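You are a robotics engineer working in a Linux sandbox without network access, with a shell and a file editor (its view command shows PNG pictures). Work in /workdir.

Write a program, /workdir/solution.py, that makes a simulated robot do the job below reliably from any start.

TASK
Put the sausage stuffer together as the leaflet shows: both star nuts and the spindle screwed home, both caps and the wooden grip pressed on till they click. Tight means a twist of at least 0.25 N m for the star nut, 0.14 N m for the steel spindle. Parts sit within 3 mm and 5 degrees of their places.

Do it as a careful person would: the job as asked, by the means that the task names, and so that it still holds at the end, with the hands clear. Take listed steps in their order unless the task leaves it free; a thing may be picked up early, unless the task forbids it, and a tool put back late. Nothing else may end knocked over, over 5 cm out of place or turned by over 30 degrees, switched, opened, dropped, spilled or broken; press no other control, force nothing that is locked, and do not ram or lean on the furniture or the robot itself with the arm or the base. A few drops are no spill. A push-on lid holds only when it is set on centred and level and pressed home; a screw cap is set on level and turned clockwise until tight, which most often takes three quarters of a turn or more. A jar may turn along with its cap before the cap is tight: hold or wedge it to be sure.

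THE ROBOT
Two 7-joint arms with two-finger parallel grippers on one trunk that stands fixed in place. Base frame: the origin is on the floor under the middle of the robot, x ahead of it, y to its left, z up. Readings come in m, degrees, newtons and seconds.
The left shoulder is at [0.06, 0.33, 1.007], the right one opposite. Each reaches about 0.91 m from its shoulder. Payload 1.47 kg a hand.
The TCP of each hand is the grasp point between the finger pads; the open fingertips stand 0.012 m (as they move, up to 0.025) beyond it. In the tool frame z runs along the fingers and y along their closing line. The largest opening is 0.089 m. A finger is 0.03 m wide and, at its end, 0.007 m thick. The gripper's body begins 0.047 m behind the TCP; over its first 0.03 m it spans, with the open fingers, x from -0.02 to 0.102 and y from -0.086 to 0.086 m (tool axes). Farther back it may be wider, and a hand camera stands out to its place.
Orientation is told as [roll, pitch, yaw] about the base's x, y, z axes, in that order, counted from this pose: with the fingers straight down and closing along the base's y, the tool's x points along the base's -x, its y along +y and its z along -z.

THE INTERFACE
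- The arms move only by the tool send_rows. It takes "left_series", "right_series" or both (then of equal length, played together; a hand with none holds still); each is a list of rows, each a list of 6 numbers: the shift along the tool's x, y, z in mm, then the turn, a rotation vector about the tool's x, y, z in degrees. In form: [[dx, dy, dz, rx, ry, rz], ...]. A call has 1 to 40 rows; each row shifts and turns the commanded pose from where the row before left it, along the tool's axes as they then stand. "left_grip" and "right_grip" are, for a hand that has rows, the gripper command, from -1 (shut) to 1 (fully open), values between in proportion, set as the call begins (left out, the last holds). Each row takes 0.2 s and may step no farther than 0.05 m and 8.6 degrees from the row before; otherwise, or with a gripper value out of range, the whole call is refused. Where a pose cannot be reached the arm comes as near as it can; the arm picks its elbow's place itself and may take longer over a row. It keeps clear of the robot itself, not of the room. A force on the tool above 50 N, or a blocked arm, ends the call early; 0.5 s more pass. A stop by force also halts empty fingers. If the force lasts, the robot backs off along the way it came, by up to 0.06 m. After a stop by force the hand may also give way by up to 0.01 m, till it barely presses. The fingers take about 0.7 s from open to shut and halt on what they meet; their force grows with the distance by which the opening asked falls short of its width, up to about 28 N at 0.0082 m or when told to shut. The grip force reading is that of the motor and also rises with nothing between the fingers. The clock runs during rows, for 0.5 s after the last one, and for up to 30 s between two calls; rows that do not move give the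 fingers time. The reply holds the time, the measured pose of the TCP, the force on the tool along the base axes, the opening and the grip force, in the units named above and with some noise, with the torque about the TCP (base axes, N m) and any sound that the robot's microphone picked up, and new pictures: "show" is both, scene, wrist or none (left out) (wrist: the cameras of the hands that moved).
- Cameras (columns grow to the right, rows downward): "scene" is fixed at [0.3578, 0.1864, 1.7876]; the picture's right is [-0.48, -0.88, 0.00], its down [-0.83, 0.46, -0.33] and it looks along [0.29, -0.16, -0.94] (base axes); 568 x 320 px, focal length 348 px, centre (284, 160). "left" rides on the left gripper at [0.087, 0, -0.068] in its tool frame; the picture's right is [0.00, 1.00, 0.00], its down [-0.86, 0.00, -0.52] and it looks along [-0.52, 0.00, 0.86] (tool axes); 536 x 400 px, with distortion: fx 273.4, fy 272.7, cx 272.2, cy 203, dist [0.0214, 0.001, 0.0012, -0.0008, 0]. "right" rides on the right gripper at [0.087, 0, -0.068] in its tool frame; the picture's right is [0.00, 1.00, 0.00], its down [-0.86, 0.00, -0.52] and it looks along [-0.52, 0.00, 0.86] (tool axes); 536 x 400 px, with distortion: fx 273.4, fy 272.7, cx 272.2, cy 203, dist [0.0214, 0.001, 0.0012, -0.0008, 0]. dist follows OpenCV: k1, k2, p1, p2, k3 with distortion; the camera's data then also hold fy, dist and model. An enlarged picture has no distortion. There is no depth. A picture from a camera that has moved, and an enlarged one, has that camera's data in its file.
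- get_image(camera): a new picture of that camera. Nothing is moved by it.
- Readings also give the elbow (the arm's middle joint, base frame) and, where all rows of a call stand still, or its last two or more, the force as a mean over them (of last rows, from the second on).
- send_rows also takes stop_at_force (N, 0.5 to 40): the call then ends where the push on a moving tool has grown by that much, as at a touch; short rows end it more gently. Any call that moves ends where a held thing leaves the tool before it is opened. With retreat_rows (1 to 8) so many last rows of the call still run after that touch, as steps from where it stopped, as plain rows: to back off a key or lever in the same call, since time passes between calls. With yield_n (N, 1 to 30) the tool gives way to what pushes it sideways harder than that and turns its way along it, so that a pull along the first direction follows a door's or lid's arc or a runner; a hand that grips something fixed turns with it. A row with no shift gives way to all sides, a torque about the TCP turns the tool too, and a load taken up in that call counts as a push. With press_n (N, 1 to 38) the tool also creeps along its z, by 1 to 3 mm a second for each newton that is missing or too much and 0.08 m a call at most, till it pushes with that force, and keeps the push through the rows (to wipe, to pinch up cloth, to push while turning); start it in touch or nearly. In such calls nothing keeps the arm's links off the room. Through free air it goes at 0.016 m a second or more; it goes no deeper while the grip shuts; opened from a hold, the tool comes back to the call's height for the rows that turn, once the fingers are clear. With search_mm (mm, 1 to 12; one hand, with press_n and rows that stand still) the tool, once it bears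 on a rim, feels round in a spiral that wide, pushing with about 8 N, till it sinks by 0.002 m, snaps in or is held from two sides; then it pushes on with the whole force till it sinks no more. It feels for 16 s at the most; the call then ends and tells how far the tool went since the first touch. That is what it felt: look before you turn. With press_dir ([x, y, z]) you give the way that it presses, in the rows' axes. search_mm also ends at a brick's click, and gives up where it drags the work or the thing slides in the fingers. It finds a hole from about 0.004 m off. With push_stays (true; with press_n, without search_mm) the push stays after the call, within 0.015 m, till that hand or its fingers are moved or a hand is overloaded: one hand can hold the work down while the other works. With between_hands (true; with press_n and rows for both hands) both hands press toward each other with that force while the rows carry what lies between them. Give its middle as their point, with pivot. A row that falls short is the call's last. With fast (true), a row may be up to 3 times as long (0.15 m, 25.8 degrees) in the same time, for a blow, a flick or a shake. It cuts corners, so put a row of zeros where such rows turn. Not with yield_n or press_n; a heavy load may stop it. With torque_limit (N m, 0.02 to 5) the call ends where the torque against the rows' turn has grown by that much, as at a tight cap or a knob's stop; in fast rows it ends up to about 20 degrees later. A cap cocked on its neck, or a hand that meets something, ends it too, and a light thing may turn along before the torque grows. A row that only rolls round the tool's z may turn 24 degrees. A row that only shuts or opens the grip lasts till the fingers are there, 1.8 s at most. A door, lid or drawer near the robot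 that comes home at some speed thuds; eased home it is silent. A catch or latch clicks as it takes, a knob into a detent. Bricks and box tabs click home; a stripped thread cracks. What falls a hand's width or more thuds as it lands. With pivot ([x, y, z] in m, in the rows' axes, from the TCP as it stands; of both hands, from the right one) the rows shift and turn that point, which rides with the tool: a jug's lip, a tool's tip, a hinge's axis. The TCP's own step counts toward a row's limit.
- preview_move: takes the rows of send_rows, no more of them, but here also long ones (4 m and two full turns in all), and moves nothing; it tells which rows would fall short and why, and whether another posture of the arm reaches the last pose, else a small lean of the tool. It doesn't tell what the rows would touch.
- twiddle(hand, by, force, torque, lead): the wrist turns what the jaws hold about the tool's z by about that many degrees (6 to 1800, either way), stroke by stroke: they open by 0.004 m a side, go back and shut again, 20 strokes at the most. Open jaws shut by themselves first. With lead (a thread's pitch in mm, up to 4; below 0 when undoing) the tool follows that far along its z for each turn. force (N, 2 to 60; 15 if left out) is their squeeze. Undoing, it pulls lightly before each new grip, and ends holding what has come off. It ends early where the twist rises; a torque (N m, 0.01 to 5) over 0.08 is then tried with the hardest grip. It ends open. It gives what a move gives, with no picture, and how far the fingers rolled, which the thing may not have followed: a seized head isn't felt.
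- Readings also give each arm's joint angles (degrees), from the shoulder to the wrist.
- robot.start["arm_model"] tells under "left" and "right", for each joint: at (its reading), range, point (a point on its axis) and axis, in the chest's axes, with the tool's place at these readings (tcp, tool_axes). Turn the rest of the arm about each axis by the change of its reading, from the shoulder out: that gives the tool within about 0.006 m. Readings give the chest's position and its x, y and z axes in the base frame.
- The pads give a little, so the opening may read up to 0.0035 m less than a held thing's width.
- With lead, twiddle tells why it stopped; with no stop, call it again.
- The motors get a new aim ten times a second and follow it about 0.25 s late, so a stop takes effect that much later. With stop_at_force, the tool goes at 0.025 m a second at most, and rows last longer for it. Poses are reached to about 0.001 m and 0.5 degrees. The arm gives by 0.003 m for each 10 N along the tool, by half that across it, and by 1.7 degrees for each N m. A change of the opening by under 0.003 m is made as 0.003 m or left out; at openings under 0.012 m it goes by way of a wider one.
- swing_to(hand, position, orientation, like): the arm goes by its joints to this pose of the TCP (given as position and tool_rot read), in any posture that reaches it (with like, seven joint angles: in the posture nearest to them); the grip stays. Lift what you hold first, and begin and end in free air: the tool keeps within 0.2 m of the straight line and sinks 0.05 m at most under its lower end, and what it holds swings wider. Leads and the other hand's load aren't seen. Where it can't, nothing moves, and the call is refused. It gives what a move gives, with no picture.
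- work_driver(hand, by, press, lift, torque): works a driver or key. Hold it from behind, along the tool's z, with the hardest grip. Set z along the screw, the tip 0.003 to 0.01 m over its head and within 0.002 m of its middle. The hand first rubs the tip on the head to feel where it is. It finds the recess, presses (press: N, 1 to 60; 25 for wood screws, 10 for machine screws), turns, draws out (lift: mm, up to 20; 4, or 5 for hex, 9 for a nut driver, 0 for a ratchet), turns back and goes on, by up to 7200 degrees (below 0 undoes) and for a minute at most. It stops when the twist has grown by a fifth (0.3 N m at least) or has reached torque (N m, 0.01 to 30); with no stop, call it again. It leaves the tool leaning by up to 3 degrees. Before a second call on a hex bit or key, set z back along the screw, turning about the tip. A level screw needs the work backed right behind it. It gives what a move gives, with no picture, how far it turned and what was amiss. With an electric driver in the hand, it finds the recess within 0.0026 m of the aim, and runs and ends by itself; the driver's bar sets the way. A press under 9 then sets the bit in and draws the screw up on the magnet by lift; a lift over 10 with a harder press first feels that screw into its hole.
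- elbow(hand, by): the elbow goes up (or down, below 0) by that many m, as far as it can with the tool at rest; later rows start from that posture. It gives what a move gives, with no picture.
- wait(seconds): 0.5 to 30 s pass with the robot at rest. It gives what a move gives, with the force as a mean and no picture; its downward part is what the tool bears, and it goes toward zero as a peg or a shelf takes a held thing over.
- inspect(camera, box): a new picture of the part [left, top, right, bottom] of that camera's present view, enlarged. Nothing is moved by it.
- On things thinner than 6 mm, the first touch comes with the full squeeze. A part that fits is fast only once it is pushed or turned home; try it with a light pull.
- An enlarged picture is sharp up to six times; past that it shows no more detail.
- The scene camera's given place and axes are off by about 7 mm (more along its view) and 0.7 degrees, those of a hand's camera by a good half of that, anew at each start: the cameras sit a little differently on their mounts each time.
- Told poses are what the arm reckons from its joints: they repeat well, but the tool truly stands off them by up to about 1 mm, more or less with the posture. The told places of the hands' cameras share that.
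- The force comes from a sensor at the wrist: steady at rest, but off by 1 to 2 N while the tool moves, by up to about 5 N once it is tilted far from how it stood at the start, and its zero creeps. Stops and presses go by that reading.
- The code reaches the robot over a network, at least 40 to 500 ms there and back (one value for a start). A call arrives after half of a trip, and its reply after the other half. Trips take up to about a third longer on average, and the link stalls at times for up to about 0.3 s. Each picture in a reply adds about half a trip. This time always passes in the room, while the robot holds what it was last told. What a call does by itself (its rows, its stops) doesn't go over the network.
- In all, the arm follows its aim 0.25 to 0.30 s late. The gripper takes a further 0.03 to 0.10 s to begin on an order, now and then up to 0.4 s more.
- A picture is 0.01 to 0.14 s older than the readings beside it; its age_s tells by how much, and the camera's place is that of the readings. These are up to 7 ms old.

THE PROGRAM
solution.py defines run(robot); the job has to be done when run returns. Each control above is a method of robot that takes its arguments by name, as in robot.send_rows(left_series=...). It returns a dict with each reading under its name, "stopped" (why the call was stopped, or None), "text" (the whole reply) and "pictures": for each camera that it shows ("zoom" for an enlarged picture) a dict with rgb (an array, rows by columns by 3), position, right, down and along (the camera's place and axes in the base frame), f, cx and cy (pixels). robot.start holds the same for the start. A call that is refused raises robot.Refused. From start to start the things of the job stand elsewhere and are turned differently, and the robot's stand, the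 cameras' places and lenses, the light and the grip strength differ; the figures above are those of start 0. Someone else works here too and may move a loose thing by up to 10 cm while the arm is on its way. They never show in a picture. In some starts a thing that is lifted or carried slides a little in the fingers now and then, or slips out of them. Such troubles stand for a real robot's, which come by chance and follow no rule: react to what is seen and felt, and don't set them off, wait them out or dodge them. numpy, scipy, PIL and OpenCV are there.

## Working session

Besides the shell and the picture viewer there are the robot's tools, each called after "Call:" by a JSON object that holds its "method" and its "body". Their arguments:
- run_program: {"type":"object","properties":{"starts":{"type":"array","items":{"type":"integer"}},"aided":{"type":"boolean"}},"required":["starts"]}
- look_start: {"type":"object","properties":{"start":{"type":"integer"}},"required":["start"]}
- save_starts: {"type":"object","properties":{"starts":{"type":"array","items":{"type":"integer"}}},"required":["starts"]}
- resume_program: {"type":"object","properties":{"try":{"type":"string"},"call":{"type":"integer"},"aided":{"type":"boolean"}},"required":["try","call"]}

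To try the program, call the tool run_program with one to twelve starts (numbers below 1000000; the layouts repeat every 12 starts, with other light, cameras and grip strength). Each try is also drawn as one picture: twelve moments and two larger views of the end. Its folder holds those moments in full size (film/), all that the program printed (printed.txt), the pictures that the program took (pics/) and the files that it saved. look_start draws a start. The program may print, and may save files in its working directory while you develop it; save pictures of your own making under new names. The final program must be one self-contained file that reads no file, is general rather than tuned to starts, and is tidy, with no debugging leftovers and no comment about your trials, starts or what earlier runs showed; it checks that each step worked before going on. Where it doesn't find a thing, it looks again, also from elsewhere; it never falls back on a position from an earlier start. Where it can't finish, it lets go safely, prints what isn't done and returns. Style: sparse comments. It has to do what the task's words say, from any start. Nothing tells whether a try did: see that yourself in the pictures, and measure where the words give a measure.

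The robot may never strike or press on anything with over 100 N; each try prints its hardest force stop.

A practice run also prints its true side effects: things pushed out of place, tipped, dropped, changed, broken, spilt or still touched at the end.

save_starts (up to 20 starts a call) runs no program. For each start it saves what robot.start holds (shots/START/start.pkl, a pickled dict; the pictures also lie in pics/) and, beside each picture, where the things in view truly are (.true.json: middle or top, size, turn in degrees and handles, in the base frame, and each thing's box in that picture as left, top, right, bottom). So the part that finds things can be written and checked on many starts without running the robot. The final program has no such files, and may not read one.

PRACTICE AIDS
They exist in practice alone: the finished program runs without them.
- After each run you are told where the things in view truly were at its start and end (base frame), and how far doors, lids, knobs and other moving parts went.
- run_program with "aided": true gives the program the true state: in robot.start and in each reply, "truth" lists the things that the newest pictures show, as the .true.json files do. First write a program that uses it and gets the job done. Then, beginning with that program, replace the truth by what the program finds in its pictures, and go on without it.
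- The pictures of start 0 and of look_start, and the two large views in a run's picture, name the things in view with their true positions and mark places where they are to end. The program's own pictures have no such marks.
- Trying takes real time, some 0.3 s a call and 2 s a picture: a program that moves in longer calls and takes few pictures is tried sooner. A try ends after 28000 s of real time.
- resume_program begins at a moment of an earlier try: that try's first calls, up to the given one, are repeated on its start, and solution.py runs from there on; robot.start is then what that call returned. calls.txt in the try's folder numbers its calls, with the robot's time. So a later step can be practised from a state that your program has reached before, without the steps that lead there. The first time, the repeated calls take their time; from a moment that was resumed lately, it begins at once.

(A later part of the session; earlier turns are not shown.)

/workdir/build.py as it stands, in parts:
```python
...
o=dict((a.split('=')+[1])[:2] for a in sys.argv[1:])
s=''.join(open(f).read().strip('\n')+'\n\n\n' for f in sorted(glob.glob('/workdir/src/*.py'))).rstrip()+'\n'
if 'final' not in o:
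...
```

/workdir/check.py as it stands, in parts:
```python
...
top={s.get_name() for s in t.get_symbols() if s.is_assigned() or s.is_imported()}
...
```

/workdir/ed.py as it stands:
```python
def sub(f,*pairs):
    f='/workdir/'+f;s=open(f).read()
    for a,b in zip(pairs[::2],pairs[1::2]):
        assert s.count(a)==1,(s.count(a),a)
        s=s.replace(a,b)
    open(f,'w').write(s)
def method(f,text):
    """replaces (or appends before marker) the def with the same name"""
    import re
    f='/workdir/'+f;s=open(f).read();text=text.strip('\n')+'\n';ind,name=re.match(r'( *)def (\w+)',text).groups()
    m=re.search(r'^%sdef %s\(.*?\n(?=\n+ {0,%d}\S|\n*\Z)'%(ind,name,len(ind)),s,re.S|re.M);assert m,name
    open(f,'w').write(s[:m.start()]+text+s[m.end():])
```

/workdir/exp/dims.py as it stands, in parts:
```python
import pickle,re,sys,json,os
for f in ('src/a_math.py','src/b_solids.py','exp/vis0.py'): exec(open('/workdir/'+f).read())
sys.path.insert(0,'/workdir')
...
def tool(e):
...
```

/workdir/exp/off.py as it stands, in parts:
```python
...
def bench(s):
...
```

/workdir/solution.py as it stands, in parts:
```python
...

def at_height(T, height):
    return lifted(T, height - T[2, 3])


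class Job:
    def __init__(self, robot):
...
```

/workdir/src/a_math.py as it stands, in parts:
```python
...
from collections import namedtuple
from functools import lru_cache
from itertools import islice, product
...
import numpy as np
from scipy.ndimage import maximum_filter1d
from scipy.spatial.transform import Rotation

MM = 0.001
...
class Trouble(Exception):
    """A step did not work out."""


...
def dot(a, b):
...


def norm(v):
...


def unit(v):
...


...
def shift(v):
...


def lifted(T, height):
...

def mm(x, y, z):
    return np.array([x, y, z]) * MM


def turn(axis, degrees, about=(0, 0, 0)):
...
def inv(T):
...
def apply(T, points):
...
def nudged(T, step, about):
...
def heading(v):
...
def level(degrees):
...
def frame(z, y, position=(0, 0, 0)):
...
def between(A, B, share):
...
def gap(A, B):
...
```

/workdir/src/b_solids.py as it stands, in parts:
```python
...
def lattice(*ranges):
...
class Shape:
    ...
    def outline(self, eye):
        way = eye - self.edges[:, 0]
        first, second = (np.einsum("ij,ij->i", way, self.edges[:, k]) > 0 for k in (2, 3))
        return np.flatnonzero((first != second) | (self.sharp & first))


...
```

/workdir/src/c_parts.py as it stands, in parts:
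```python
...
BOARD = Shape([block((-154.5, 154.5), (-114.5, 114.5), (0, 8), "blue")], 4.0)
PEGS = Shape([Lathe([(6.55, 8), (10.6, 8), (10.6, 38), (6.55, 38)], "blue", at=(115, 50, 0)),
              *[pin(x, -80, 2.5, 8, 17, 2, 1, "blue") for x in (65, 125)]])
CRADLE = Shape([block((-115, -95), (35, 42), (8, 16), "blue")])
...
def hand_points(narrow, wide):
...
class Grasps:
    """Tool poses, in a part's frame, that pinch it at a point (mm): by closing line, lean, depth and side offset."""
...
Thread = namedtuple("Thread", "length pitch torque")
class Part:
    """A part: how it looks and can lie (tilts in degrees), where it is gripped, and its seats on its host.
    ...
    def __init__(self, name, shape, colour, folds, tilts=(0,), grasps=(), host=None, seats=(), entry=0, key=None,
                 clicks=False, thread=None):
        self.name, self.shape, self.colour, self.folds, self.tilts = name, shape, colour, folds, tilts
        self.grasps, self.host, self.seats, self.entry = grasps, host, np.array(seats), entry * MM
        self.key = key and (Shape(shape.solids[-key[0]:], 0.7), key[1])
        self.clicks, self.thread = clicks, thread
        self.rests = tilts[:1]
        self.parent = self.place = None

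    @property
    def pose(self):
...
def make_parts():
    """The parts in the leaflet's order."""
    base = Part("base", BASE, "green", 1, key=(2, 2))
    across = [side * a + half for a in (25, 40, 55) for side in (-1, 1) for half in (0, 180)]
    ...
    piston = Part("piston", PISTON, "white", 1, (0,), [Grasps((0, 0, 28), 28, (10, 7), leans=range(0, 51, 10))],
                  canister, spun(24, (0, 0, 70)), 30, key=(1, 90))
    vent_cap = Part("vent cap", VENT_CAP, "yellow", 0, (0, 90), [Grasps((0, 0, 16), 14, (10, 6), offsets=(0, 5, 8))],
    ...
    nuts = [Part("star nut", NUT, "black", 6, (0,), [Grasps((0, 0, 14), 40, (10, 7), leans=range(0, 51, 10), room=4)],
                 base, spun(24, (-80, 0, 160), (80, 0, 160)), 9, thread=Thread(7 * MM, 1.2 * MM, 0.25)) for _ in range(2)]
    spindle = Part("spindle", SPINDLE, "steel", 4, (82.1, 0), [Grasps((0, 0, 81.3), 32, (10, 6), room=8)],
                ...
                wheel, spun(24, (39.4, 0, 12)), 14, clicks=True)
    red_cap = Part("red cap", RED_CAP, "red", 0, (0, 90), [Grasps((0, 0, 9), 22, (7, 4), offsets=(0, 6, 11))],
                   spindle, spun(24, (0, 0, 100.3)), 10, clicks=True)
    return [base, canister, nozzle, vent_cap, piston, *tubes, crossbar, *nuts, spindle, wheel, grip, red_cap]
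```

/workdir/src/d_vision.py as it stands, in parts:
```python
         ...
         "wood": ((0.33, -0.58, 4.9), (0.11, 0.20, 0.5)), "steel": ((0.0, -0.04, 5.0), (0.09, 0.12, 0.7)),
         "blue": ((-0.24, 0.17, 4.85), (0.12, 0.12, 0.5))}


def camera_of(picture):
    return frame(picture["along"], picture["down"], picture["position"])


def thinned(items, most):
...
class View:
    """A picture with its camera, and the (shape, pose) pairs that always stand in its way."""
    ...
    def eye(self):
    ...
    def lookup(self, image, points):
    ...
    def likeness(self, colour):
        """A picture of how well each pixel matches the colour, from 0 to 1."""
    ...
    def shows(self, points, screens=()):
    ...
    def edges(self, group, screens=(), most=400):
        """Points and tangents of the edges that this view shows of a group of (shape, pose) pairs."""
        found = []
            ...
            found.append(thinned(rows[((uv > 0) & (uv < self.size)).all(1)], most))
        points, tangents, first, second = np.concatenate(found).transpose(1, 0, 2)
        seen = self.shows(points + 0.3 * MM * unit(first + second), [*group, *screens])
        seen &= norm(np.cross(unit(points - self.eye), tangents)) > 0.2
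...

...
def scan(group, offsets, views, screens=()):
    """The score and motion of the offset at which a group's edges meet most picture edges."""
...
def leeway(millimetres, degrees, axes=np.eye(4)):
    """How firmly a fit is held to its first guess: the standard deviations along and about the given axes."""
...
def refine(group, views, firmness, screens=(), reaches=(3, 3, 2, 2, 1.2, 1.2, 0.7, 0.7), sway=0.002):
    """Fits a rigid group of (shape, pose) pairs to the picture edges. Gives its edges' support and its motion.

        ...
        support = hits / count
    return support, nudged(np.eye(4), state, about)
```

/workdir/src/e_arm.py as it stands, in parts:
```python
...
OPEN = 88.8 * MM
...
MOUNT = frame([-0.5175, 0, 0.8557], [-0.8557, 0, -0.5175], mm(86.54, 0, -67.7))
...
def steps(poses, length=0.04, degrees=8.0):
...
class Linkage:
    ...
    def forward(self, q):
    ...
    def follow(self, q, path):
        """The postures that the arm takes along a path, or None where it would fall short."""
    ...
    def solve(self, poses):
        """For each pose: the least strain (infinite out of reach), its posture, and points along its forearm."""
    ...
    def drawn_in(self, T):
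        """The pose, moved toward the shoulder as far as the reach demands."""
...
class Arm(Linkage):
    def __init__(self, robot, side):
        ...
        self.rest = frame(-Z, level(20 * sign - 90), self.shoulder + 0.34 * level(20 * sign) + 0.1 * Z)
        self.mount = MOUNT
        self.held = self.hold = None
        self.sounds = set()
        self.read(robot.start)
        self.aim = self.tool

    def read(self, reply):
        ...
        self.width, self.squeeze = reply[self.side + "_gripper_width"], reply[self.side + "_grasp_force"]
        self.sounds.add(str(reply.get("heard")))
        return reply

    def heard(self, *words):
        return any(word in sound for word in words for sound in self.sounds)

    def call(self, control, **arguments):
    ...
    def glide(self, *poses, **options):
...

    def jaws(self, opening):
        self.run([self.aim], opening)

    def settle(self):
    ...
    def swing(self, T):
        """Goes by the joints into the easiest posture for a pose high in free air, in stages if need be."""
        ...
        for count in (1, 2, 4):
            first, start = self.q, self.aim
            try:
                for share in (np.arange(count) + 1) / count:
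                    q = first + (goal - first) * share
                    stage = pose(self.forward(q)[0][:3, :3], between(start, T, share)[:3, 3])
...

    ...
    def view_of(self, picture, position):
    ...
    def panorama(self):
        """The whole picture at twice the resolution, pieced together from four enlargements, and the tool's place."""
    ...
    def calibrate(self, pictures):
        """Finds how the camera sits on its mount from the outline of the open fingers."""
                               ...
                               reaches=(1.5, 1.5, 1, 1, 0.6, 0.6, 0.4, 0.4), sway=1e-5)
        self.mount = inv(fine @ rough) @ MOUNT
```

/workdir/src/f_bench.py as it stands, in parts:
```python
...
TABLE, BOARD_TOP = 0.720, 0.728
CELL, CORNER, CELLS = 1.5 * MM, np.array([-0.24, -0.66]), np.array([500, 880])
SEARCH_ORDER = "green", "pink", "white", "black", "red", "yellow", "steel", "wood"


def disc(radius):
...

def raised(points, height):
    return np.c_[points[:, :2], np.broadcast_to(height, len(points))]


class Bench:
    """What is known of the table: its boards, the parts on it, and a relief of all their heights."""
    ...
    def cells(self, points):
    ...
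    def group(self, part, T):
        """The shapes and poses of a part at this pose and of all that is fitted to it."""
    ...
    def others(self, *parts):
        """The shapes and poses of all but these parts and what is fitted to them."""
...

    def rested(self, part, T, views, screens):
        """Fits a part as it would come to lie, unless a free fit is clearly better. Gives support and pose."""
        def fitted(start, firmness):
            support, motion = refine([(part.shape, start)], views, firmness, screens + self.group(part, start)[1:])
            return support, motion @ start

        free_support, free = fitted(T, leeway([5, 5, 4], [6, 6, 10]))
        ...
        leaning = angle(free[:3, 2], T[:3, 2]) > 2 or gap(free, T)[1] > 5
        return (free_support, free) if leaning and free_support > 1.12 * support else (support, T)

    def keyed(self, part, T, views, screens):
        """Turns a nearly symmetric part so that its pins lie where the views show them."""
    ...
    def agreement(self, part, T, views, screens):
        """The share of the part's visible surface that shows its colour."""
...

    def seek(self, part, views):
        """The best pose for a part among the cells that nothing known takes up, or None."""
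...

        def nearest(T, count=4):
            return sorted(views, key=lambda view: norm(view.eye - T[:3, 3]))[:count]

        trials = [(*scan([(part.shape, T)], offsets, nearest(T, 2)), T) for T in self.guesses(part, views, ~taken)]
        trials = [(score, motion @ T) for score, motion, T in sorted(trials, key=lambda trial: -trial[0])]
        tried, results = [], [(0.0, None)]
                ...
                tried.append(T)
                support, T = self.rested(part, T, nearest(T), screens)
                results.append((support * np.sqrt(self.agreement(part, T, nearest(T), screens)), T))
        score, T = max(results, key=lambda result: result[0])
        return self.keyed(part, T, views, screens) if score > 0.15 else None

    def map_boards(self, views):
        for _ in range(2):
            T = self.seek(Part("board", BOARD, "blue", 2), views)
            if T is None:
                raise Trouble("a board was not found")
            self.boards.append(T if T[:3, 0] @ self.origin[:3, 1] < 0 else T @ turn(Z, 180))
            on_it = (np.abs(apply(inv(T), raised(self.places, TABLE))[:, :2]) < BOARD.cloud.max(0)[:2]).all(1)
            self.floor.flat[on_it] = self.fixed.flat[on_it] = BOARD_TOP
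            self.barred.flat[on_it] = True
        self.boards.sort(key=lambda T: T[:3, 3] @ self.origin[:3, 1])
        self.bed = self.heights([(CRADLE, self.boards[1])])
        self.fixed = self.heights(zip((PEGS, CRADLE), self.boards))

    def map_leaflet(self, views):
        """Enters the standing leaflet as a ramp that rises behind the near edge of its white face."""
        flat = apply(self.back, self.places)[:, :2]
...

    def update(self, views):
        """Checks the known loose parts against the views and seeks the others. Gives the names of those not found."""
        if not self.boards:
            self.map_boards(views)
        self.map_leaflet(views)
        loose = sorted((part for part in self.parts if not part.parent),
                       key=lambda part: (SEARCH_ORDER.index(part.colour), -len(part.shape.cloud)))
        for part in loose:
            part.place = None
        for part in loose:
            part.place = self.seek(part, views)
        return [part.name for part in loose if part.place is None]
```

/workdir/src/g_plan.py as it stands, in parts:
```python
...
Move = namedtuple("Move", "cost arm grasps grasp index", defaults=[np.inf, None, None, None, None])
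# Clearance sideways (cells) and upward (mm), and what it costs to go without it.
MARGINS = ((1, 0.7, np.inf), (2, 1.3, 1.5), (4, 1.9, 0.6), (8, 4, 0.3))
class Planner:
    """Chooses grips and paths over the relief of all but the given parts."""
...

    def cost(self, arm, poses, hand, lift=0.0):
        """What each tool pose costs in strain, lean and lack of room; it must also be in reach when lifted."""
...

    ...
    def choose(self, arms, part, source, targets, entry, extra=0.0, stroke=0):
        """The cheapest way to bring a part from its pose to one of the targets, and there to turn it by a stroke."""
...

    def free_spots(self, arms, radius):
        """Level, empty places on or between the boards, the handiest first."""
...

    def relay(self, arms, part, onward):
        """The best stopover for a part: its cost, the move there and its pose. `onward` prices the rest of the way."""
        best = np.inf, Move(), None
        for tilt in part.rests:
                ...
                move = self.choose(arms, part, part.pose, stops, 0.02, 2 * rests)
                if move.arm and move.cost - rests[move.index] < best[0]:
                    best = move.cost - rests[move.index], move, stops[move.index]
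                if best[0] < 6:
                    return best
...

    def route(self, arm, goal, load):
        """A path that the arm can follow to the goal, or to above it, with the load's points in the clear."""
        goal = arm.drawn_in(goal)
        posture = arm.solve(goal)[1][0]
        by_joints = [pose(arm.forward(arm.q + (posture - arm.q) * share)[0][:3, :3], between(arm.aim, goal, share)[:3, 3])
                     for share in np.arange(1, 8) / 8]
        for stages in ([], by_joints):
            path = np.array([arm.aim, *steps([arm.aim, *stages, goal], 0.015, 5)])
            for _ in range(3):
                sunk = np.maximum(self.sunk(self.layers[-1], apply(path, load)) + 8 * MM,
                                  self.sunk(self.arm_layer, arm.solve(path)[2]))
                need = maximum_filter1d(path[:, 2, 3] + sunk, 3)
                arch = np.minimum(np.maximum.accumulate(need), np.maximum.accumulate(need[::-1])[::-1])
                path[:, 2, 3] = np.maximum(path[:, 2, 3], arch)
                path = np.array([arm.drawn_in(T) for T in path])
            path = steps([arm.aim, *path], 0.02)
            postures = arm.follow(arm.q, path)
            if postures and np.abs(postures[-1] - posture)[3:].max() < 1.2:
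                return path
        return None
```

```bash
cd /workdir
cat > src/h_job.py <<'EOF'
# ---------------------------------------------------------------- the job

HIGH = 1.10
ATTEMPTS = 6
POKES = [(0, 0, 0)] * 2 + [(*reach * level(140 * k)[:2], (0, 3, -3)[k % 3]) for k, reach in enumerate(np.linspace(1.2, 3, 12))]


def find_bench(views):
    """The frame of the two blue boards, x away from the robot, or None if the views show too little of them."""
    places = raised(lattice(np.arange(-20, 220), np.arange(-220, 220)) * 0.005, BOARD_TOP)
    blue = np.any([(view.lookup(view.likeness("blue"), places) > 0.3) & view.shows(places) for view in views], 0)
    blue = np.uint8(blue & (norm(places[:, :2]) > 0.4)).reshape(-1, 440)
    for operation, radius in ((cv2.MORPH_OPEN, 1), (cv2.MORPH_CLOSE, 5), (cv2.MORPH_OPEN, 5)):
        blue = cv2.morphologyEx(blue, operation, disc(radius))
    if blue.sum() < 500:
        return None
    corners = raised(cv2.boxPoints(cv2.minAreaRect(np.float32(places[blue.ravel() > 0, :2]))), 0)
    side, middle = max(corners[1:3] - corners[:2], key=norm), corners.mean(0)
    return frame(Z, side * np.sign(np.cross(middle, side)[2]), middle) if 0.7 < norm(side) < 1.1 else None


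class Job:
    def __init__(self, robot):
        self.robot, self.parts = robot, make_parts()
        self.arms = [Arm(robot, "right"), Arm(robot, "left")]
        self.bench = Bench(np.eye(4), self.parts)
        self.active = None
        self.surveys = 0

    # ------------------------------------------------------------ moving about

    def use(self, arm):
        """Parks the other arm, or with None both."""
        if self.active not in (None, arm):
            self.travel(self.active, self.active.rest)
        self.active = arm

    def load(self, arm):
        """Points of the hand and of what it holds, in the tool's frame."""
        held = self.bench.group(arm.held, arm.hold) if arm.held else []
        return np.concatenate([hand_points(*[round(arm.width / MM)] * 2), *(apply(T, thinned(s.cloud, 500)) for s, T in held)])

    def travel(self, arm, goal):
        planner = Planner(self.bench, arm.held)
        path = planner.route(arm, goal, self.load(arm))
        if path is None:
            height = HIGH + (arm.held.shape.radius if arm.held else 0)
            arm.climb(height - arm.aim[2, 3])
            if arm.swing(arm.drawn_in(at_height(goal, height))):
                path = planner.route(arm, goal, self.load(arm))
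        if path is None:
            raise Trouble(f"the {arm.side} arm found no way")
        arm.glide(*path)

    def rise(self, arm):
        """Lifts the hand, with what it holds, clear of all that is under it."""
        points = np.r_[self.load(arm), hand_points(0, round(arm.width / MM))]
        clear = Planner(self.bench, arm.held).clearing(apply(arm.aim, points))
        arm.climb(max(clear + 0.01, 0), length=0.01)

    # ------------------------------------------------------------ looking

    def begin(self):
        """Parks the arms, finds the boards and keeps the arms that reach them."""
        for arm in self.arms:
            arm.climb(HIGH - arm.aim[2, 3])
        for arm in sorted(self.arms, key=lambda arm: -arm.tool[1, 3] * arm.shoulder[1]):
            self.travel(arm, arm.rest)
        picture = self.robot.get_image(camera="scene")["pictures"]["scene"]
        views = [View(picture, camera_of(picture))]
        for arm, bearing in product(self.arms, (-25, 10, 45)):
            if find_bench(views) is None:
                self.use(arm)
                spot = arm.shoulder * [1, 1, 0] + 0.58 * level(bearing * np.sign(arm.shoulder[1])) + TABLE * Z
                self.travel(arm, self.vantage(arm, spot, 0))
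                views.append(arm.view_of(*arm.panorama()))
        origin = find_bench(views)
        if origin is None:
            raise Trouble("the boards were not found")
        self.bench = Bench(origin, self.parts)
        distances = [norm((arm.shoulder - origin[:3, 3])[:2]) for arm in self.arms]
        self.arms = [arm for arm, distance in zip(self.arms, distances) if distance <= max(0.8, min(distances))]

    def vantage(self, arm, spot, roll):
        """A tool pose from which the hand's camera looks down on the spot."""
        ways = lattice(np.arange(0, 360, 20), [1, 10, 20, 30, 40], [0, 180])
        looks = level(ways[:, 0]) * np.tan(np.radians(ways[:, 1:2])) - Z
        poses = [frame(look, level(heading(self.bench.origin[:3, 0]) + roll + flip), spot - 0.43 * look) @ inv(MOUNT)
                 for look, flip in zip(looks, ways[:, 2])]
        return poses[np.argmin(arm.solve(np.array(poses))[0] + (ways[:, 1] / 20) ** 2)]

    def panoramas(self):
        """Views of the whole bench, from other vantages each time."""
        self.surveys += 1
        sign, views = (-1) ** self.surveys, []
        width = 0.4 + 0.05 * ((self.surveys - 1) // 2 % 3)
        stations = zip([0.02, -0.04, 0.09, -0.04, 0.09, 0.0][::sign], np.linspace(-width, width, 6), [20, -20, 0, 20, 0, -20])
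        for arm, share in zip(self.arms, np.array_split(list(stations), len(self.arms))):
            self.use(arm)
            shots = []
            for x, y, roll in share:
                self.travel(arm, self.vantage(arm, apply(self.bench.origin, np.array([x, y, TABLE])), roll * sign))
                arm.jaws(OPEN)
                shots.append(arm.panorama())
            arm.calibrate([picture for picture, _ in shots])
            views += [arm.view_of(*shot) for shot in shots]
        return views

    def survey(self):
        if not self.bench.boards:
            self.begin()
        for _ in range(2):
            self.bench.update(self.panoramas())
            if all(part.place is not None for part in self.parts) and all(arm.calibrated for arm in self.arms):
                break

    def view(self, arm, points):
        arm.settle()
        view = arm.look(points)
        return [view] if view else []

    def approach(self, arm, part, goal):
        """Comes to hover over a tool pose given in a part's frame, and measures the part from two sides on the way."""
        views = []
        for lift, aside in ((0.04, 0.045), (0, 0)):
            T = lifted(part.pose @ goal, lift)
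            self.travel(arm, T @ shift(Y * np.copysign(aside, T[:3, 1] @ (arm.aim - T)[:3, 3])))
            near = part.shape.cloud[norm((part.shape.cloud - goal[:3, 3])[:, :2]) < (1 if aside else 0.06)]
            views += self.view(arm, apply(part.pose, near if len(near) else part.shape.cloud))
            self.measure(part, views)

    def measure(self, part, views):
        """Corrects the pose of a part from close views."""
        screens, T = self.bench.others(part, self.active.held), part.pose
        span = np.arange(-6, 6.1, 1) * MM
        starts = T, scan([(part.shape, T)], lattice(span, span, [0]), views, screens + self.bench.group(part, T)[1:])[1] @ T
        if part.parent:
            screens += self.bench.group(part, T)[1:]
            fits = [refine([(part.shape, T)], views, leeway([1, 1, 0.3], [0.05, 0.05, 3]), screens) for T in starts]
        else:
            fits = [self.bench.rested(part, T, views, screens) for T in starts]
        support, T = max(fits, key=first)
        if support < SEEN:
            raise Trouble(f"the {part.name} is not where it was", part)
        part.place = inv(part.parent.pose) @ T if part.parent else T

    def measure_hold(self, arm):
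        """Corrects where the part sits between the fingers, also if it has slid or swung there."""
        part = arm.held
        views = self.view(arm, apply(arm.tool @ arm.hold, part.shape.cloud))
        for view in views:
            view.screens.pop()
        T, span = arm.tool @ arm.hold, np.arange(-12, 12.1, 1.5) * MM
        offsets = lattice(span, [0], span) @ arm.tool[:3, :3].T
        swung = [arm.tool @ turn(Y, swing) @ arm.hold for swing in range(-24, 25, 4)]
        _, motion, slid = max(((*scan(self.bench.group(part, S), offsets, views), S) for S in swung), key=first)
        (support, T), (slid_support, slid) = (
            refine(self.bench.group(part, start), views, leeway([slack, 0.3, slack], [0.7, 3, 1.5], arm.tool), sway=0.0005)
            for start, slack in ((T, 0.6), (motion @ slid, 4)))
        if max(support, slid_support) < SEEN:
            raise Trouble(f"the {part.name} is not in the fingers as it was")
        arm.hold = inv(arm.tool) @ (slid if slid_support > support + 0.08 else T)

    def check(self, arm, part):
        """Makes sure by sight that a fitted part is down on its seat, and notes how it is turned there."""
        seated, views, screens = part.pose, [], self.bench.others(part)
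        heights = Z * np.arange(-2 * MM, part.entry + 4 * MM, MM)[:, None]
        turned = [seated @ turn(Z, yaw) for yaw in (range(0, 360 // part.folds, 10) if part.thread else [0])]
        for aside in (0.04, -0.08, 0):
            views += self.view(arm, apply(seated, part.shape.cloud))
            starts = turned + [scan(self.bench.group(part, T), heights, views, screens)[1] @ T for T in turned]
            support, T = max((refine(self.bench.group(part, T), views, leeway([0.7, 0.7, 2], [0.05, 0.05, 10]), screens)
                              for T in starts), key=first)
            if support > SEEN and T[2, 3] - seated[2, 3] < 3.5 * MM and len(views) > bool(part.thread):
                part.place = inv(part.parent.pose) @ at_height(T, seated[2, 3])
                return
            self.travel(arm, lifted(arm.aim, 0.02) @ shift(Y * aside))
        part.parent, part.place = None, T
        raise Trouble(f"the {part.name} is not down on its seat")

    # ------------------------------------------------------------ handling

    def hover(self, part, move):
        """Brings the hand just above a tool pose on a part."""
        arm, grasps = move.arm, move.grasps
        if arm is None:
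            raise Trouble(f"no hand reaches the {part.name}")
        self.use(arm)
        arm.jaws(grasps.opening * MM)
        clear = Planner(self.bench).clearing(apply(part.pose @ move.grasp, hand_points(grasps.width, grasps.opening)))
        self.approach(arm, part, inv(part.pose) @ lifted(part.pose @ move.grasp, clear))
        arm.glide(lifted(part.pose @ move.grasp, clear))

    def straddle(self, part, move):
        self.hover(part, move)
        move.arm.glide(part.pose @ move.grasp, length=3 * MM, stop_at_force=8)
        move.arm.room = move.grasps.opening * MM

    def grip(self, part, move):
        move.arm.jaws(0)
        if not -4.5 < move.arm.width / MM - move.grasps.width < 2:
            move.arm.settle()
        if not -4.5 < move.arm.width / MM - move.grasps.width < 2:
            raise Trouble(f"the {part.name} was not gripped", part)

    def pick(self, part, move):
        arm = move.arm
        self.straddle(part, move)
        self.grip(part, move)
        arm.settle()
        arm.take(part, inv(move.grasp))
        arm.glide(lifted(arm.aim, 0.025), length=6 * MM)
        self.measure_hold(arm)

    def release(self, arm):
        arm.held = None
        arm.jaws(arm.room)
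        arm.room = None
        self.rise(arm)

    def set_down(self, arm, T):
        self.travel(arm, lifted(T, 0.015) @ inv(arm.hold))
        with suppress(Trouble):
            self.measure_hold(arm)
        if arm.held:
            arm.move(*(lifted(T, height * MM) @ inv(arm.hold) for height in (10, -5)), length=1.5 * MM, stop_at_force=3)
            arm.held.place = T
        self.release(arm)

    def let_go(self):
        """After a mishap: puts back what is in the hand and lifts the hand clear."""
        arm = self.active
        if arm and arm.held:
            self.rise(arm)
            self.set_down(arm, arm.held.place)
        elif arm and arm.room:
            self.release(arm)
        elif arm:
            self.rise(arm)

    def carry(self, part, relay):
        self.pick(part, relay.move)
        self.set_down(relay.move.arm, relay.stop)

    def plan(self, part):
        """The move that brings a part to a free seat, and that seat. On the way it may be set down to change grip."""
        taken = [other.place[:3, 3] for other in self.parts if other.name == part.name and other.parent]
        seats = np.array([seat for seat in part.seats if all(norm(seat[:3, 3] - spot) > 0.02 for spot in taken)])
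        extra = part.bias * (np.arange(len(seats)) > 0)
        planner = Planner(self.bench, part)

        def onward(source):
            return planner.choose(self.arms, part, source, part.host.pose @ seats, part.entry, extra, part.first_turn)

        move = onward(part.pose)
        if move.cost > 7:
            relay = planner.relay(self.arms, part, lambda source: onward(source).cost)
            if relay.cost + 2 < move.cost:
                self.carry(part, relay)
                move = onward(part.pose)
        return move, seats[move.index or 0]

    # ------------------------------------------------------------ fitting

    def offer(self, move, part, seat):
        """Brings the held part just above the mouth of its seat, as the hand's camera sees both."""
        arm, host = move.arm, part.host
        self.approach(arm, host, lifted(seat, part.entry + 0.015) @ inv(arm.hold))
        self.measure_hold(arm)
        if np.greater(gap(inv(arm.hold), move.grasp), (0.012, 8)).any():
            raise Trouble(f"the {part.name} has slid too far in the fingers")
        arm.glide(lifted(host.pose @ seat, part.entry + 5 * MM) @ inv(arm.hold))

    def lower(self, arm, T, short):
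        """Sinks the held part toward a pose, poking about till it is at most `short` above it."""
        for x, y, spin in POKES:
            goal = shift(mm(x, y, 0)) @ turn(Z, spin, T[:3, 3]) @ T @ inv(arm.hold)
            if x or y:
                arm.glide(at_height(goal, arm.tool[2, 3] + 3 * MM))
            arm.move(lifted(goal, short - 6 * MM), length=2 * MM, stop_at_force=4, yield_n=2)
            if arm.tool[2, 3] - goal[2, 3] < short:
                return
        raise Trouble(f"the {arm.held.name} did not go in")

    def press(self, arm, tare, depth):
        """Pushes straight down, harder and harder and giving way to the sides, till a click is heard."""
        start, deepest = arm.aim, arm.tool[2, 3] - depth
        for _ in range(25):
            push = arm.force - tare
            if arm.clicked or push[2] > 28 or arm.tool[2, 3] < deepest:
                break
            arm.run([shift(mm(*0.4 * push[:2], -2)) @ arm.aim])
        arm.glide(at_height(start, arm.tool[2, 3]), length=5 * MM)
        return arm.clicked

    def holds_fast(self, arm):
        """Tries the gripped part with a light pull."""
        start, was = arm.aim, arm.tool[2, 3]
        arm.glide(at_height(start, was + 3.5 * MM))
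        fast = arm.tool[2, 3] - was < 1.5 * MM
        arm.glide(at_height(start, was))
        return fast

    def start_thread(self, arm, part, T):
        """Gives the held part its first turn, so that it stays on its thread."""
        for _ in range(3):
            start = lifted(arm.aim, -1.5 * MM)
            arm.run([turn(Z, -spin, T[:3, 3]) @ start for spin in range(0, part.first_turn + 1, 6)], torque_limit=0.3)
            if self.holds_fast(arm):
                return
            arm.glide(*(turn(Z, -spin, T[:3, 3]) @ lifted(start, 6 * MM) for spin in range(part.first_turn, -1, -6)))
            self.lower(arm, T, part.thread.length + MM)
        raise Trouble(f"the thread of the {part.name} did not take")

    def insert(self, arm, part, seat):
        T, tare = part.host.pose @ seat, arm.force
        length = part.thread.length if part.thread else 0
        arm.clicked = False
        self.lower(arm, T, length + (5.5 if part.clicks else 2.5) * MM)
        if part.first_turn:
            self.start_thread(arm, part, T)
        part.fast = part.clicks and self.press(arm, tare, 8 * MM)
        part.parent, part.place = part.host, lifted(seat, length) @ turn(Z, -part.first_turn)
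        self.release(arm)

    def push_home(self, part):
        """Presses on the top of a part with the shut fingertips."""
        move = Planner(self.bench, part).touch(self.arms, part)
        self.hover(part, move)
        arm, tare = move.arm, move.arm.force
        arm.clicked = False
        arm.move(lifted(part.pose @ move.grasp, -2 * MM), length=2 * MM, stop_at_force=4)
        part.fast = self.press(arm, tare, 8 * MM)
        self.rise(arm)
        if not part.fast:
            part.parent, part.place = None, part.pose
            raise Trouble(f"the {part.name} did not click")

    def tighten(self, arm, path, axis, torque):
        """Turns on step by step till the twist, read at rest, reaches the torque twice."""
        reached = 0
        for T in path:
            arm.glide(T)
            reached += arm.twist(axis) > torque
            if reached == 2:
                break
        return reached == 2

    def screw(self, part):
        """Turns a part that sits on its thread clockwise, stroke by stroke, till it is down and tight."""
        _, pitch, torque = part.thread
        short = part.place[2, 3] - part.seats[0][2, 3]
        planner = Planner(self.bench, part)
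        moves = {stroke: planner.choose(self.arms, part, part.pose, lifted(part.pose, -short)[None], short, stroke=stroke)
                 for stroke in (30, 60, 120, 180, 240)}
        stroke, move = min(moves.items(), key=lambda item: item[1].cost + 240 / item[0])
        self.straddle(part, move)
        arm, axis = move.arm, part.pose[:3, 3]
        start, stops = lifted(arm.aim, -short), 0
        for _ in range(int((1.3 * short + 2 * MM) / pitch * 360 / stroke) + 6):
            tare, free = arm.twist(axis), arm.force
            self.grip(part, move)
            push = arm.force - free
            spins = np.linspace(0, stroke, stroke // (4 if stops or short < 1.5 * MM else 8) + 2)
            drops = np.minimum(pitch * spins / 360, short) + MM
            path = [turn(Z, -spin, axis) @ lifted(start, short - drop) for spin, drop in zip(spins, drops)]
            if stops % 2:
                part.fast = self.tighten(arm, path[1:12], axis, tare + torque * max(1.6 - 0.1 * stops, 1.1))
                stops += 1
            elif arm.run(path, torque_limit=torque + 0.03):
                stops += 1
            else:
                drift = (push + arm.force - free) * mm(0.1, 0.1, 0)
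                axis, start, stops = axis + drift, shift(drift) @ start, 0
            spin = (heading(start[:3, 1]) - heading(arm.tool[:3, 1]) + 20) % 360 - 20
            short = 0.0 if part.fast else max(short - pitch * spin / 360, 0)
            part.place = at_height(part.place, part.seats[0][2, 3] + short) @ turn(Z, -spin)
            if part.fast:
                return self.release(arm)
            arm.jaws(arm.room)
            back = np.linspace(spin, 0, int(abs(spin) / 16) + 2)
            arm.glide(*(turn(Z, -spin, axis) @ lifted(start, short) for spin in back), degrees=20, fast=True)
        raise Trouble(f"the {part.name} did not come tight")

    def fit(self, part):
        for needed in (part, part.host.root):
            if needed.place is None:
                raise Trouble(f"the {needed.name} was not found")
        if not part.parent:
            if part.host.grasps and not part.host.parent and not self.bench.steady(part.host):
                self.carry(part.host, Planner(self.bench, part.host).relay(self.arms, part.host, lambda source: 0.0))
            move, seat = self.plan(part)
            self.pick(part, move)
            self.offer(move, part, seat)
            self.insert(move.arm, part, seat)
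        if part.thread and not part.fast:
            self.screw(part)
        if part.clicks and not part.fast:
            self.push_home(part)
        self.check(self.active, part)

    def assemble(self):
        """Fits the parts in order, looking over the bench anew after each mishap. Gives those that are left."""
        left, mishaps = self.parts[1:], 0
        while left and mishaps < ATTEMPTS:
            try:
                if mishaps or not self.surveys:
                    self.let_go()
                    self.survey()
                self.fit(left[0])
                left, mishaps = left[1:], 0
            except (Trouble, self.robot.Refused) as trouble:
                print(f"Looking again: {trouble}")
                mishaps += 1
                self.bench.forget(getattr(trouble, "part", None))
        for step in (self.let_go, lambda: self.use(None)):
            with suppress(Trouble, self.robot.Refused):
                step()
        return left


def run(robot):
    left = Job(robot).assemble()
    print("Not fitted: " + ", ".join(part.name for part in left) if left else "The stuffer is put together.")
EOF
cat > /tmp/e.py <<'EOF'
import sys; sys.path.insert(0,'/workdir')
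from ed import *
sub('src/a_math.py','from functools','from contextlib import suppress\nfrom functools',
'''    """A step did not work out."""
''','''    """A step did not work out; the part, if given, is not where it was thought to be."""

    def __init__(self, text, part=None):
        super().__init__(text)
        self.part = part


def first(items):
    return items[0]
''','''def mm(x, y, z):''','''def at_height(T, height):
    return lifted(T, height - T[2, 3])


def mm(x, y, z):''')
sub('src/c_parts.py','''clicks=False, thread=None):''','''clicks=False, thread=None, first_turn=0, bias=0.0):''',
'''        self.clicks, self.thread = clicks, thread
''','''        self.clicks, self.thread, self.first_turn, self.bias = clicks, thread, first_turn, bias
''','''        self.parent = self.place = None
''','''        self.parent = self.place = None
        self.fast = False
''','30, key=(1, 90))','30, key=(1, 90), bias=3.0)','thread=Thread(7 * MM, 1.2 * MM, 0.25))','thread=Thread(7 * MM, 1.2 * MM, 0.25), first_turn=60)\n           ',
'wheel, grip, red_cap]','wheel, red_cap, grip]',
'[Grasps((0, 0, 9), 22, (7, 4), offsets=(0, 6, 11))]','[Grasps((0, 0, 9), 22, (7, 5), leans=range(0, 101, 10), offsets=(0, 6, 10))]')
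sub('src/d_vision.py','''Gives its edges' support and its motion.''','''Gives its edges' support and its first pose.''',
'return support, nudged(np.eye(4), state, about)','return support, nudged(group[0][1], state, about)',
'''def camera_of''','''SEEN = 0.25  # the least support by picture edges at which a thing counts as seen


def camera_of''',''''blue": ((-0.24, 0.17, 4.85), (0.12, 0.12, 0.5))}


'''[1:],'''blue": ((-0.24, 0.17, 4.85), (0.12, 0.12, 0.5))}
''','''        points, tangents, first, second = np.concatenate(found).transpose(1, 0, 2)
        seen = self.shows(points + 0.3 * MM * unit(first + second), [*group, *screens])''','''        points, tangents, *normals = np.concatenate(found).transpose(1, 0, 2)
        seen = self.shows(points + 0.3 * MM * unit(sum(normals)), [*group, *screens])''')
sub('src/b_solids.py','''        first, second = (np.einsum("ij,ij->i", way, self.edges[:, k]) > 0 for k in (2, 3))
        return np.flatnonzero((first != second) | (self.sharp & first))''','''        one, other = (dot(way, self.edges[:, k]) > 0 for k in (2, 3))
        return np.flatnonzero((one != other) | (self.sharp & one))''')
sub('src/e_arm.py','''        self.mount = MOUNT
        self.held = self.hold = None
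        self.sounds = set()
''','''        self.mount, self.mount_support = MOUNT, 0.0
        self.held = self.hold = self.held_width = self.room = None
        self.clicked = False
''','''        self.sounds.add(str(reply.get("heard")))
        return reply

    def heard(self, *words):
        return any(word in sound for word in words for sound in self.sounds)
''','''        self.clicked |= any(word in str(reply.get("heard")) for word in ("snap", "click"))
        if self.held and self.width < self.held_width - 4 * MM:
            part, self.held, self.aim = self.held, None, self.tool
            raise Trouble(f"the {part.name} slipped out of the fingers", part)
        return reply

    @property
    def calibrated(self):
        return self.mount_support > 0.6

    def twist(self, point):
        """The torque on the tool about the upright axis through a point."""
        return self.torque[2] + np.cross(self.tool[:3, 3] - point, self.force)[2]

    def take(self, part, hold):
        self.held, self.hold, self.held_width = part, hold, self.width
''','''    def jaws(self''','''    def climb(self, height, length=0.02):
        self.glide(*(self.drawn_in(T) for T in steps([self.aim, lifted(self.aim, height)], length)))

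    def jaws(self''','first, start = self.q, self.aim','posture, start = self.q, self.aim','q = first + (goal - first) * share','q = posture + (goal - posture) * share',
'''        self.mount = inv(fine @ rough) @ MOUNT''','''        if support > self.mount_support and not self.calibrated:
            self.mount, self.mount_support = inv(fine) @ MOUNT, support''')
sub('src/f_bench.py','''            support, motion = refine([(part.shape, start)], views, firmness, screens + self.group(part, start)[1:])
            return support, motion @ start
''','''            return refine([(part.shape, start)], views, firmness, screens + self.group(part, start)[1:])
''','''if leaning and free_support > 1.12 * support else''','''if free_support > (1.12 if leaning else 1.5) * support else''',
'''def raised(points''','''def nearest(views, T, count=4):
    return sorted(views, key=lambda view: norm(view.eye - T[:3, 3]))[:count]


def raised(points''','''
        def nearest(T, count=4):
            return sorted(views, key=lambda view: norm(view.eye - T[:3, 3]))[:count]

''','','nearest(T, 2)','nearest(views, T, 2)','''                support, T = self.rested(part, T, nearest(T), screens)
                results.append((support * np.sqrt(self.agreement(part, T, nearest(T), screens)), T))
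        score, T = max(results, key=lambda result: result[0])
        return self.keyed(part, T, views, screens) if score > 0.15 else None''','''                results.append(self.rated(part, T, nearest(views, T), screens))
        score, T = max(results, key=first)
        return self.keyed(part, T, views, screens) if score > FOUND else None''','''    def seek(self''','''    def rated(self, part, T, views, screens):
        """Fits a part near a pose. Gives a score for its edges and colour, and the pose."""
        support, T = self.rested(part, T, views, screens)
        return support * np.sqrt(self.agreement(part, T, views, screens + self.group(part, T)[1:])), T

    def seek(self''','''"steel", "wood"
''','''"steel", "wood"
FOUND = 0.15
''','''    def rested(self''','''    def steady(self, part):
        """Whether a loose part stands on its whole foot."""
        foot = apply(part.pose, part.shape.cloud[part.shape.cloud[:, 2] < 0.5 * MM])
        return (foot[:, 2] - self.bed[self.cells(foot)]).max() < 3 * MM

    def rested(self''')
method('src/f_bench.py','''
    def map_boards(self, views):
        boards = []
        for _ in range(2):
            T = self.seek(Part("board", BOARD, "blue", 2), views)
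            if T is None:
                raise Trouble("a board was not found")
            boards.append(T if T[:3, 0] @ self.origin[:3, 1] < 0 else T @ turn(Z, 180))
            on_it = (np.abs(apply(inv(T), raised(self.places, TABLE))[:, :2]) < BOARD.cloud.max(0)[:2]).all(1)
            self.floor.flat[on_it] = self.fixed.flat[on_it] = BOARD_TOP
            self.barred.flat[on_it] = True
        self.boards = sorted(boards, key=lambda T: T[:3, 3] @ self.origin[:3, 1])
        self.bed = self.heights([(CRADLE, self.boards[1])])
        self.fixed = self.heights(zip((PEGS, CRADLE), self.boards))
''')
method('src/f_bench.py','''
    def update(self, views):
        """Checks the known loose parts against the views and seeks the others."""
        if not self.boards:
            self.map_boards(views)
        self.map_leaflet(views)
        loose = sorted((part for part in self.parts if not part.parent),
                       key=lambda part: (SEARCH_ORDER.index(part.colour), -len(part.shape.cloud)))
        for part in loose:
            if part.place is not None:
                score, T = self.rated(part, part.place, nearest(views, part.place), self.others(part))
                moved = np.greater(gap(T, part.place), (3 * MM, 3)).any()
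                part.place = None if score < FOUND else T if moved else part.place
        for part in loose:
            if part.place is None:
                part.place = self.seek(part, views)

    def forget(self, part):
        if part and not part.parent:
            part.place = None
''')
sub('src/g_plan.py','''# Clearance''','''Relay = namedtuple("Relay", "cost move stop", defaults=[np.inf, Move(), None])
# Clearance''','''    def cost(self''','''    def clearing(self, points):
        """How far the points have to rise to be well clear of the relief."""
        return self.sunk(self.layers[-1], points)

    def cost(self''','''    def free_spots''','''    def touch(self, arms, part):
        """The cheapest way to set the shut fingertips on a part's top."""
        tips = Grasps((0, 0, part.shape.dense[:, 2].max() / MM), 0, (0.1,), leans=range(0, 31, 5), offsets=(0,), room=0)
        costs = np.array([self.cost(arm, part.pose @ tips.poses, hand_points(0, 0), 0.02) for arm in arms])
        which, k = np.unravel_index(costs.argmin(), costs.shape)
        return Move(costs.min(), arms[which], tips, tips.poses[k]) if np.isfinite(costs.min()) else Move()

    def free_spots''','''"""The best stopover for a part: its cost, the move there and its pose. `onward` prices the rest of the way."""
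        best = np.inf, Move(), None''','''"""The best stopover for a part; `onward` prices the rest of the way."""
        best = Relay()''','''< best[0]:
                    best = move.cost - rests[move.index], move, stops[move.index]
                if best[0] < 6:''','''< best.cost:
                    best = Relay(move.cost - rests[move.index], move, stops[move.index])
                if best.cost < 6:''')
method('src/g_plan.py','''
    def route(self, arm, goal, load):
        """A path that the arm can follow to the goal, or to above it, with the load's points in the clear.

        A held part is carried low; an empty hand passes over the height of all loose parts."""
        goal = arm.drawn_in(goal)
        posture = arm.solve(goal)[1][0]
        by_joints = [pose(arm.forward(arm.q + (posture - arm.q) * share)[0][:3, :3], between(arm.aim, goal, share)[:3, 3])
                     for share in np.arange(1, 8) / 8]
        for stages, low in product(([], by_joints), (True, False)[not arm.held:]):
            path = np.array([arm.aim, *steps([arm.aim, *stages, goal], 0.015, 5)])
            apart = norm(path[:, None, :2, 3] - path[:, :2, 3])
            if low:
                path[1:-1, 2, 3] = path[:, 2, 3].min()
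            elif not arm.held:
                cruise = path[:, 2, 3] + TABLE + 0.16 - apply(path, load)[..., 2].min(1)
                ramps = (path[[0, -1], 2, 3] + 2 * np.maximum(apart[:, [0, -1]] - 0.02, 0)).min(1)
                path[:, 2, 3] = np.maximum(path[:, 2, 3], np.minimum(cruise, ramps))
            for _ in range(3):
                sunk = np.maximum(self.clearing(apply(path, load)) + 8 * MM, self.sunk(self.arm_layer, arm.solve(path)[2]))
                need = np.maximum(path[:, 2, 3], (path[:, 2, 3] + sunk - 1.5 * np.maximum(apart - 0.015, 0)).max(1))
                need[-1] = path[-1, 2, 3] + max(sunk[-1], 0)
                path[:, 2, 3] = np.minimum(np.maximum.accumulate(need), np.maximum.accumulate(need[::-1])[::-1])
                path = np.array([arm.drawn_in(T) for T in path])
            path = steps([arm.aim, *path], 0.025)
            postures = arm.follow(arm.q, path)
            if postures and np.abs(postures[-1] - posture)[3:].max() < 1.2:
                return path
        return None
''')
sub('src/a_math.py','from scipy.ndimage import maximum_filter1d\n','')
EOF
python3 /tmp/e.py; python3 build.py final; python3 check.py solution.py x; cat exp/t6.py; ls data; grep -h mount runs/01[3-9]*/out.txt
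```

```text
1641 lines
unused ground
1641 lines
exec(open('/workdir/exp/off.py').read())
cv2.setNumThreads(1)
for s in map(int,sys.argv[1:]):
    vs,log=load(s);tr=truth(s);b=Bench(origin(s),make_parts());t=time.time()
    b.map_boards(vs);b.map_leaflet(vs);E=[];txt=''
    for p in b.parts:
        p.place=b.seek(p,vs)
        if p.place is None: txt+=f' {p.name} NOT FOUND {b.results[0][0]:.2f};';continue
        c=apply(p.pose,p.shape.middle);u=min(tr[tname(p)],key=lambda u:norm(c-u['centre']));e=(c-u['centre'])*1e3;E.append(e)
        alt=[r[0] for r in b.results if r[1] is not None and min(norm(apply(r[1],p.shape.middle)-w['centre']) for w in tr[tname(p)])>.008]
        tilt=angle(p.pose[:3,2],Z);tilt=abs(tilt-90) if 'noz' in p.name else tilt;yaw=(heading(p.pose[:3,0])-u['yaw']+180)%360-180
        txt+=f' {p.name[:4]} {b.results[0][0]:.2f}'+(f'/{max(alt):.2f}' if alt else '')
        if p.key: txt+=f' key{max(b.keys):.2f}/{np.median(sorted(b.keys)[:-1]):.2f}'
        if norm(e-np.median(E,0))>1.8 or abs(tilt-u['tilt'])>2.5 or (p.folds==1 and abs(yaw)>3): txt+=f" <<{e} tilt {tilt:.0f}/{u['tilt']} yaw {yaw:.0f}>>"
        txt+=';'
    print(s,'bias',np.median(E,0),'board z',[round(T[2,3]*1e3,1).item() for T in b.boards],f'{time.time()-t:.0f}s',txt,flush=True)
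    h=b.heights(b.others());cv2.imwrite(f'v/h{s}.png',cv2.applyColorMap(np.uint8(255*np.sqrt(np.clip((h-.72)/.3,0,1)))[::-1,::-1],cv2.COLORMAP_TURBO))
    pickle.dump(dict(origin=b.origin,floor=b.floor,fixed=b.fixed,boards=b.boards,places=[(p.name,p.place) for p in b.parts]),open(f'data/b{s}.pkl','wb'))
b0.pkl
b11.pkl
b2.pkl
b3.pkl
b4.pkl
b5.pkl
b7.pkl
b8.pkl
m0.pkl
m11.pkl
m2.pkl
m3.pkl
m4.pkl
m5.pkl
m7.pkl
m8.pkl
s0.pkl
s1.pkl
s10.pkl
s11.pkl
s2.pkl
s3.pkl
s4.pkl
s5.pkl
s6.pkl
s7.pkl
s8.pkl
s9.pkl
mount right [-4.4 -3.8 -9.1] [-6.8  2.7  1.6] 0.93
mount left [ 1.4  1.9 -3.5] [0.6 1.3 6.1] 0.83
8 [-4.2 -4.6 -5.7] [-6.5  2.7  1.6] 0.03 stopped in row 7 (left hand): the torque grew by the amount asked; the commanded pose is now the measured one [([0.579, 0.1, 0.895], -50.0, 0)] [] ['stopped in row 7 (left hand): the torque grew by the amount asked; the commanded pose is now the measured one']
```

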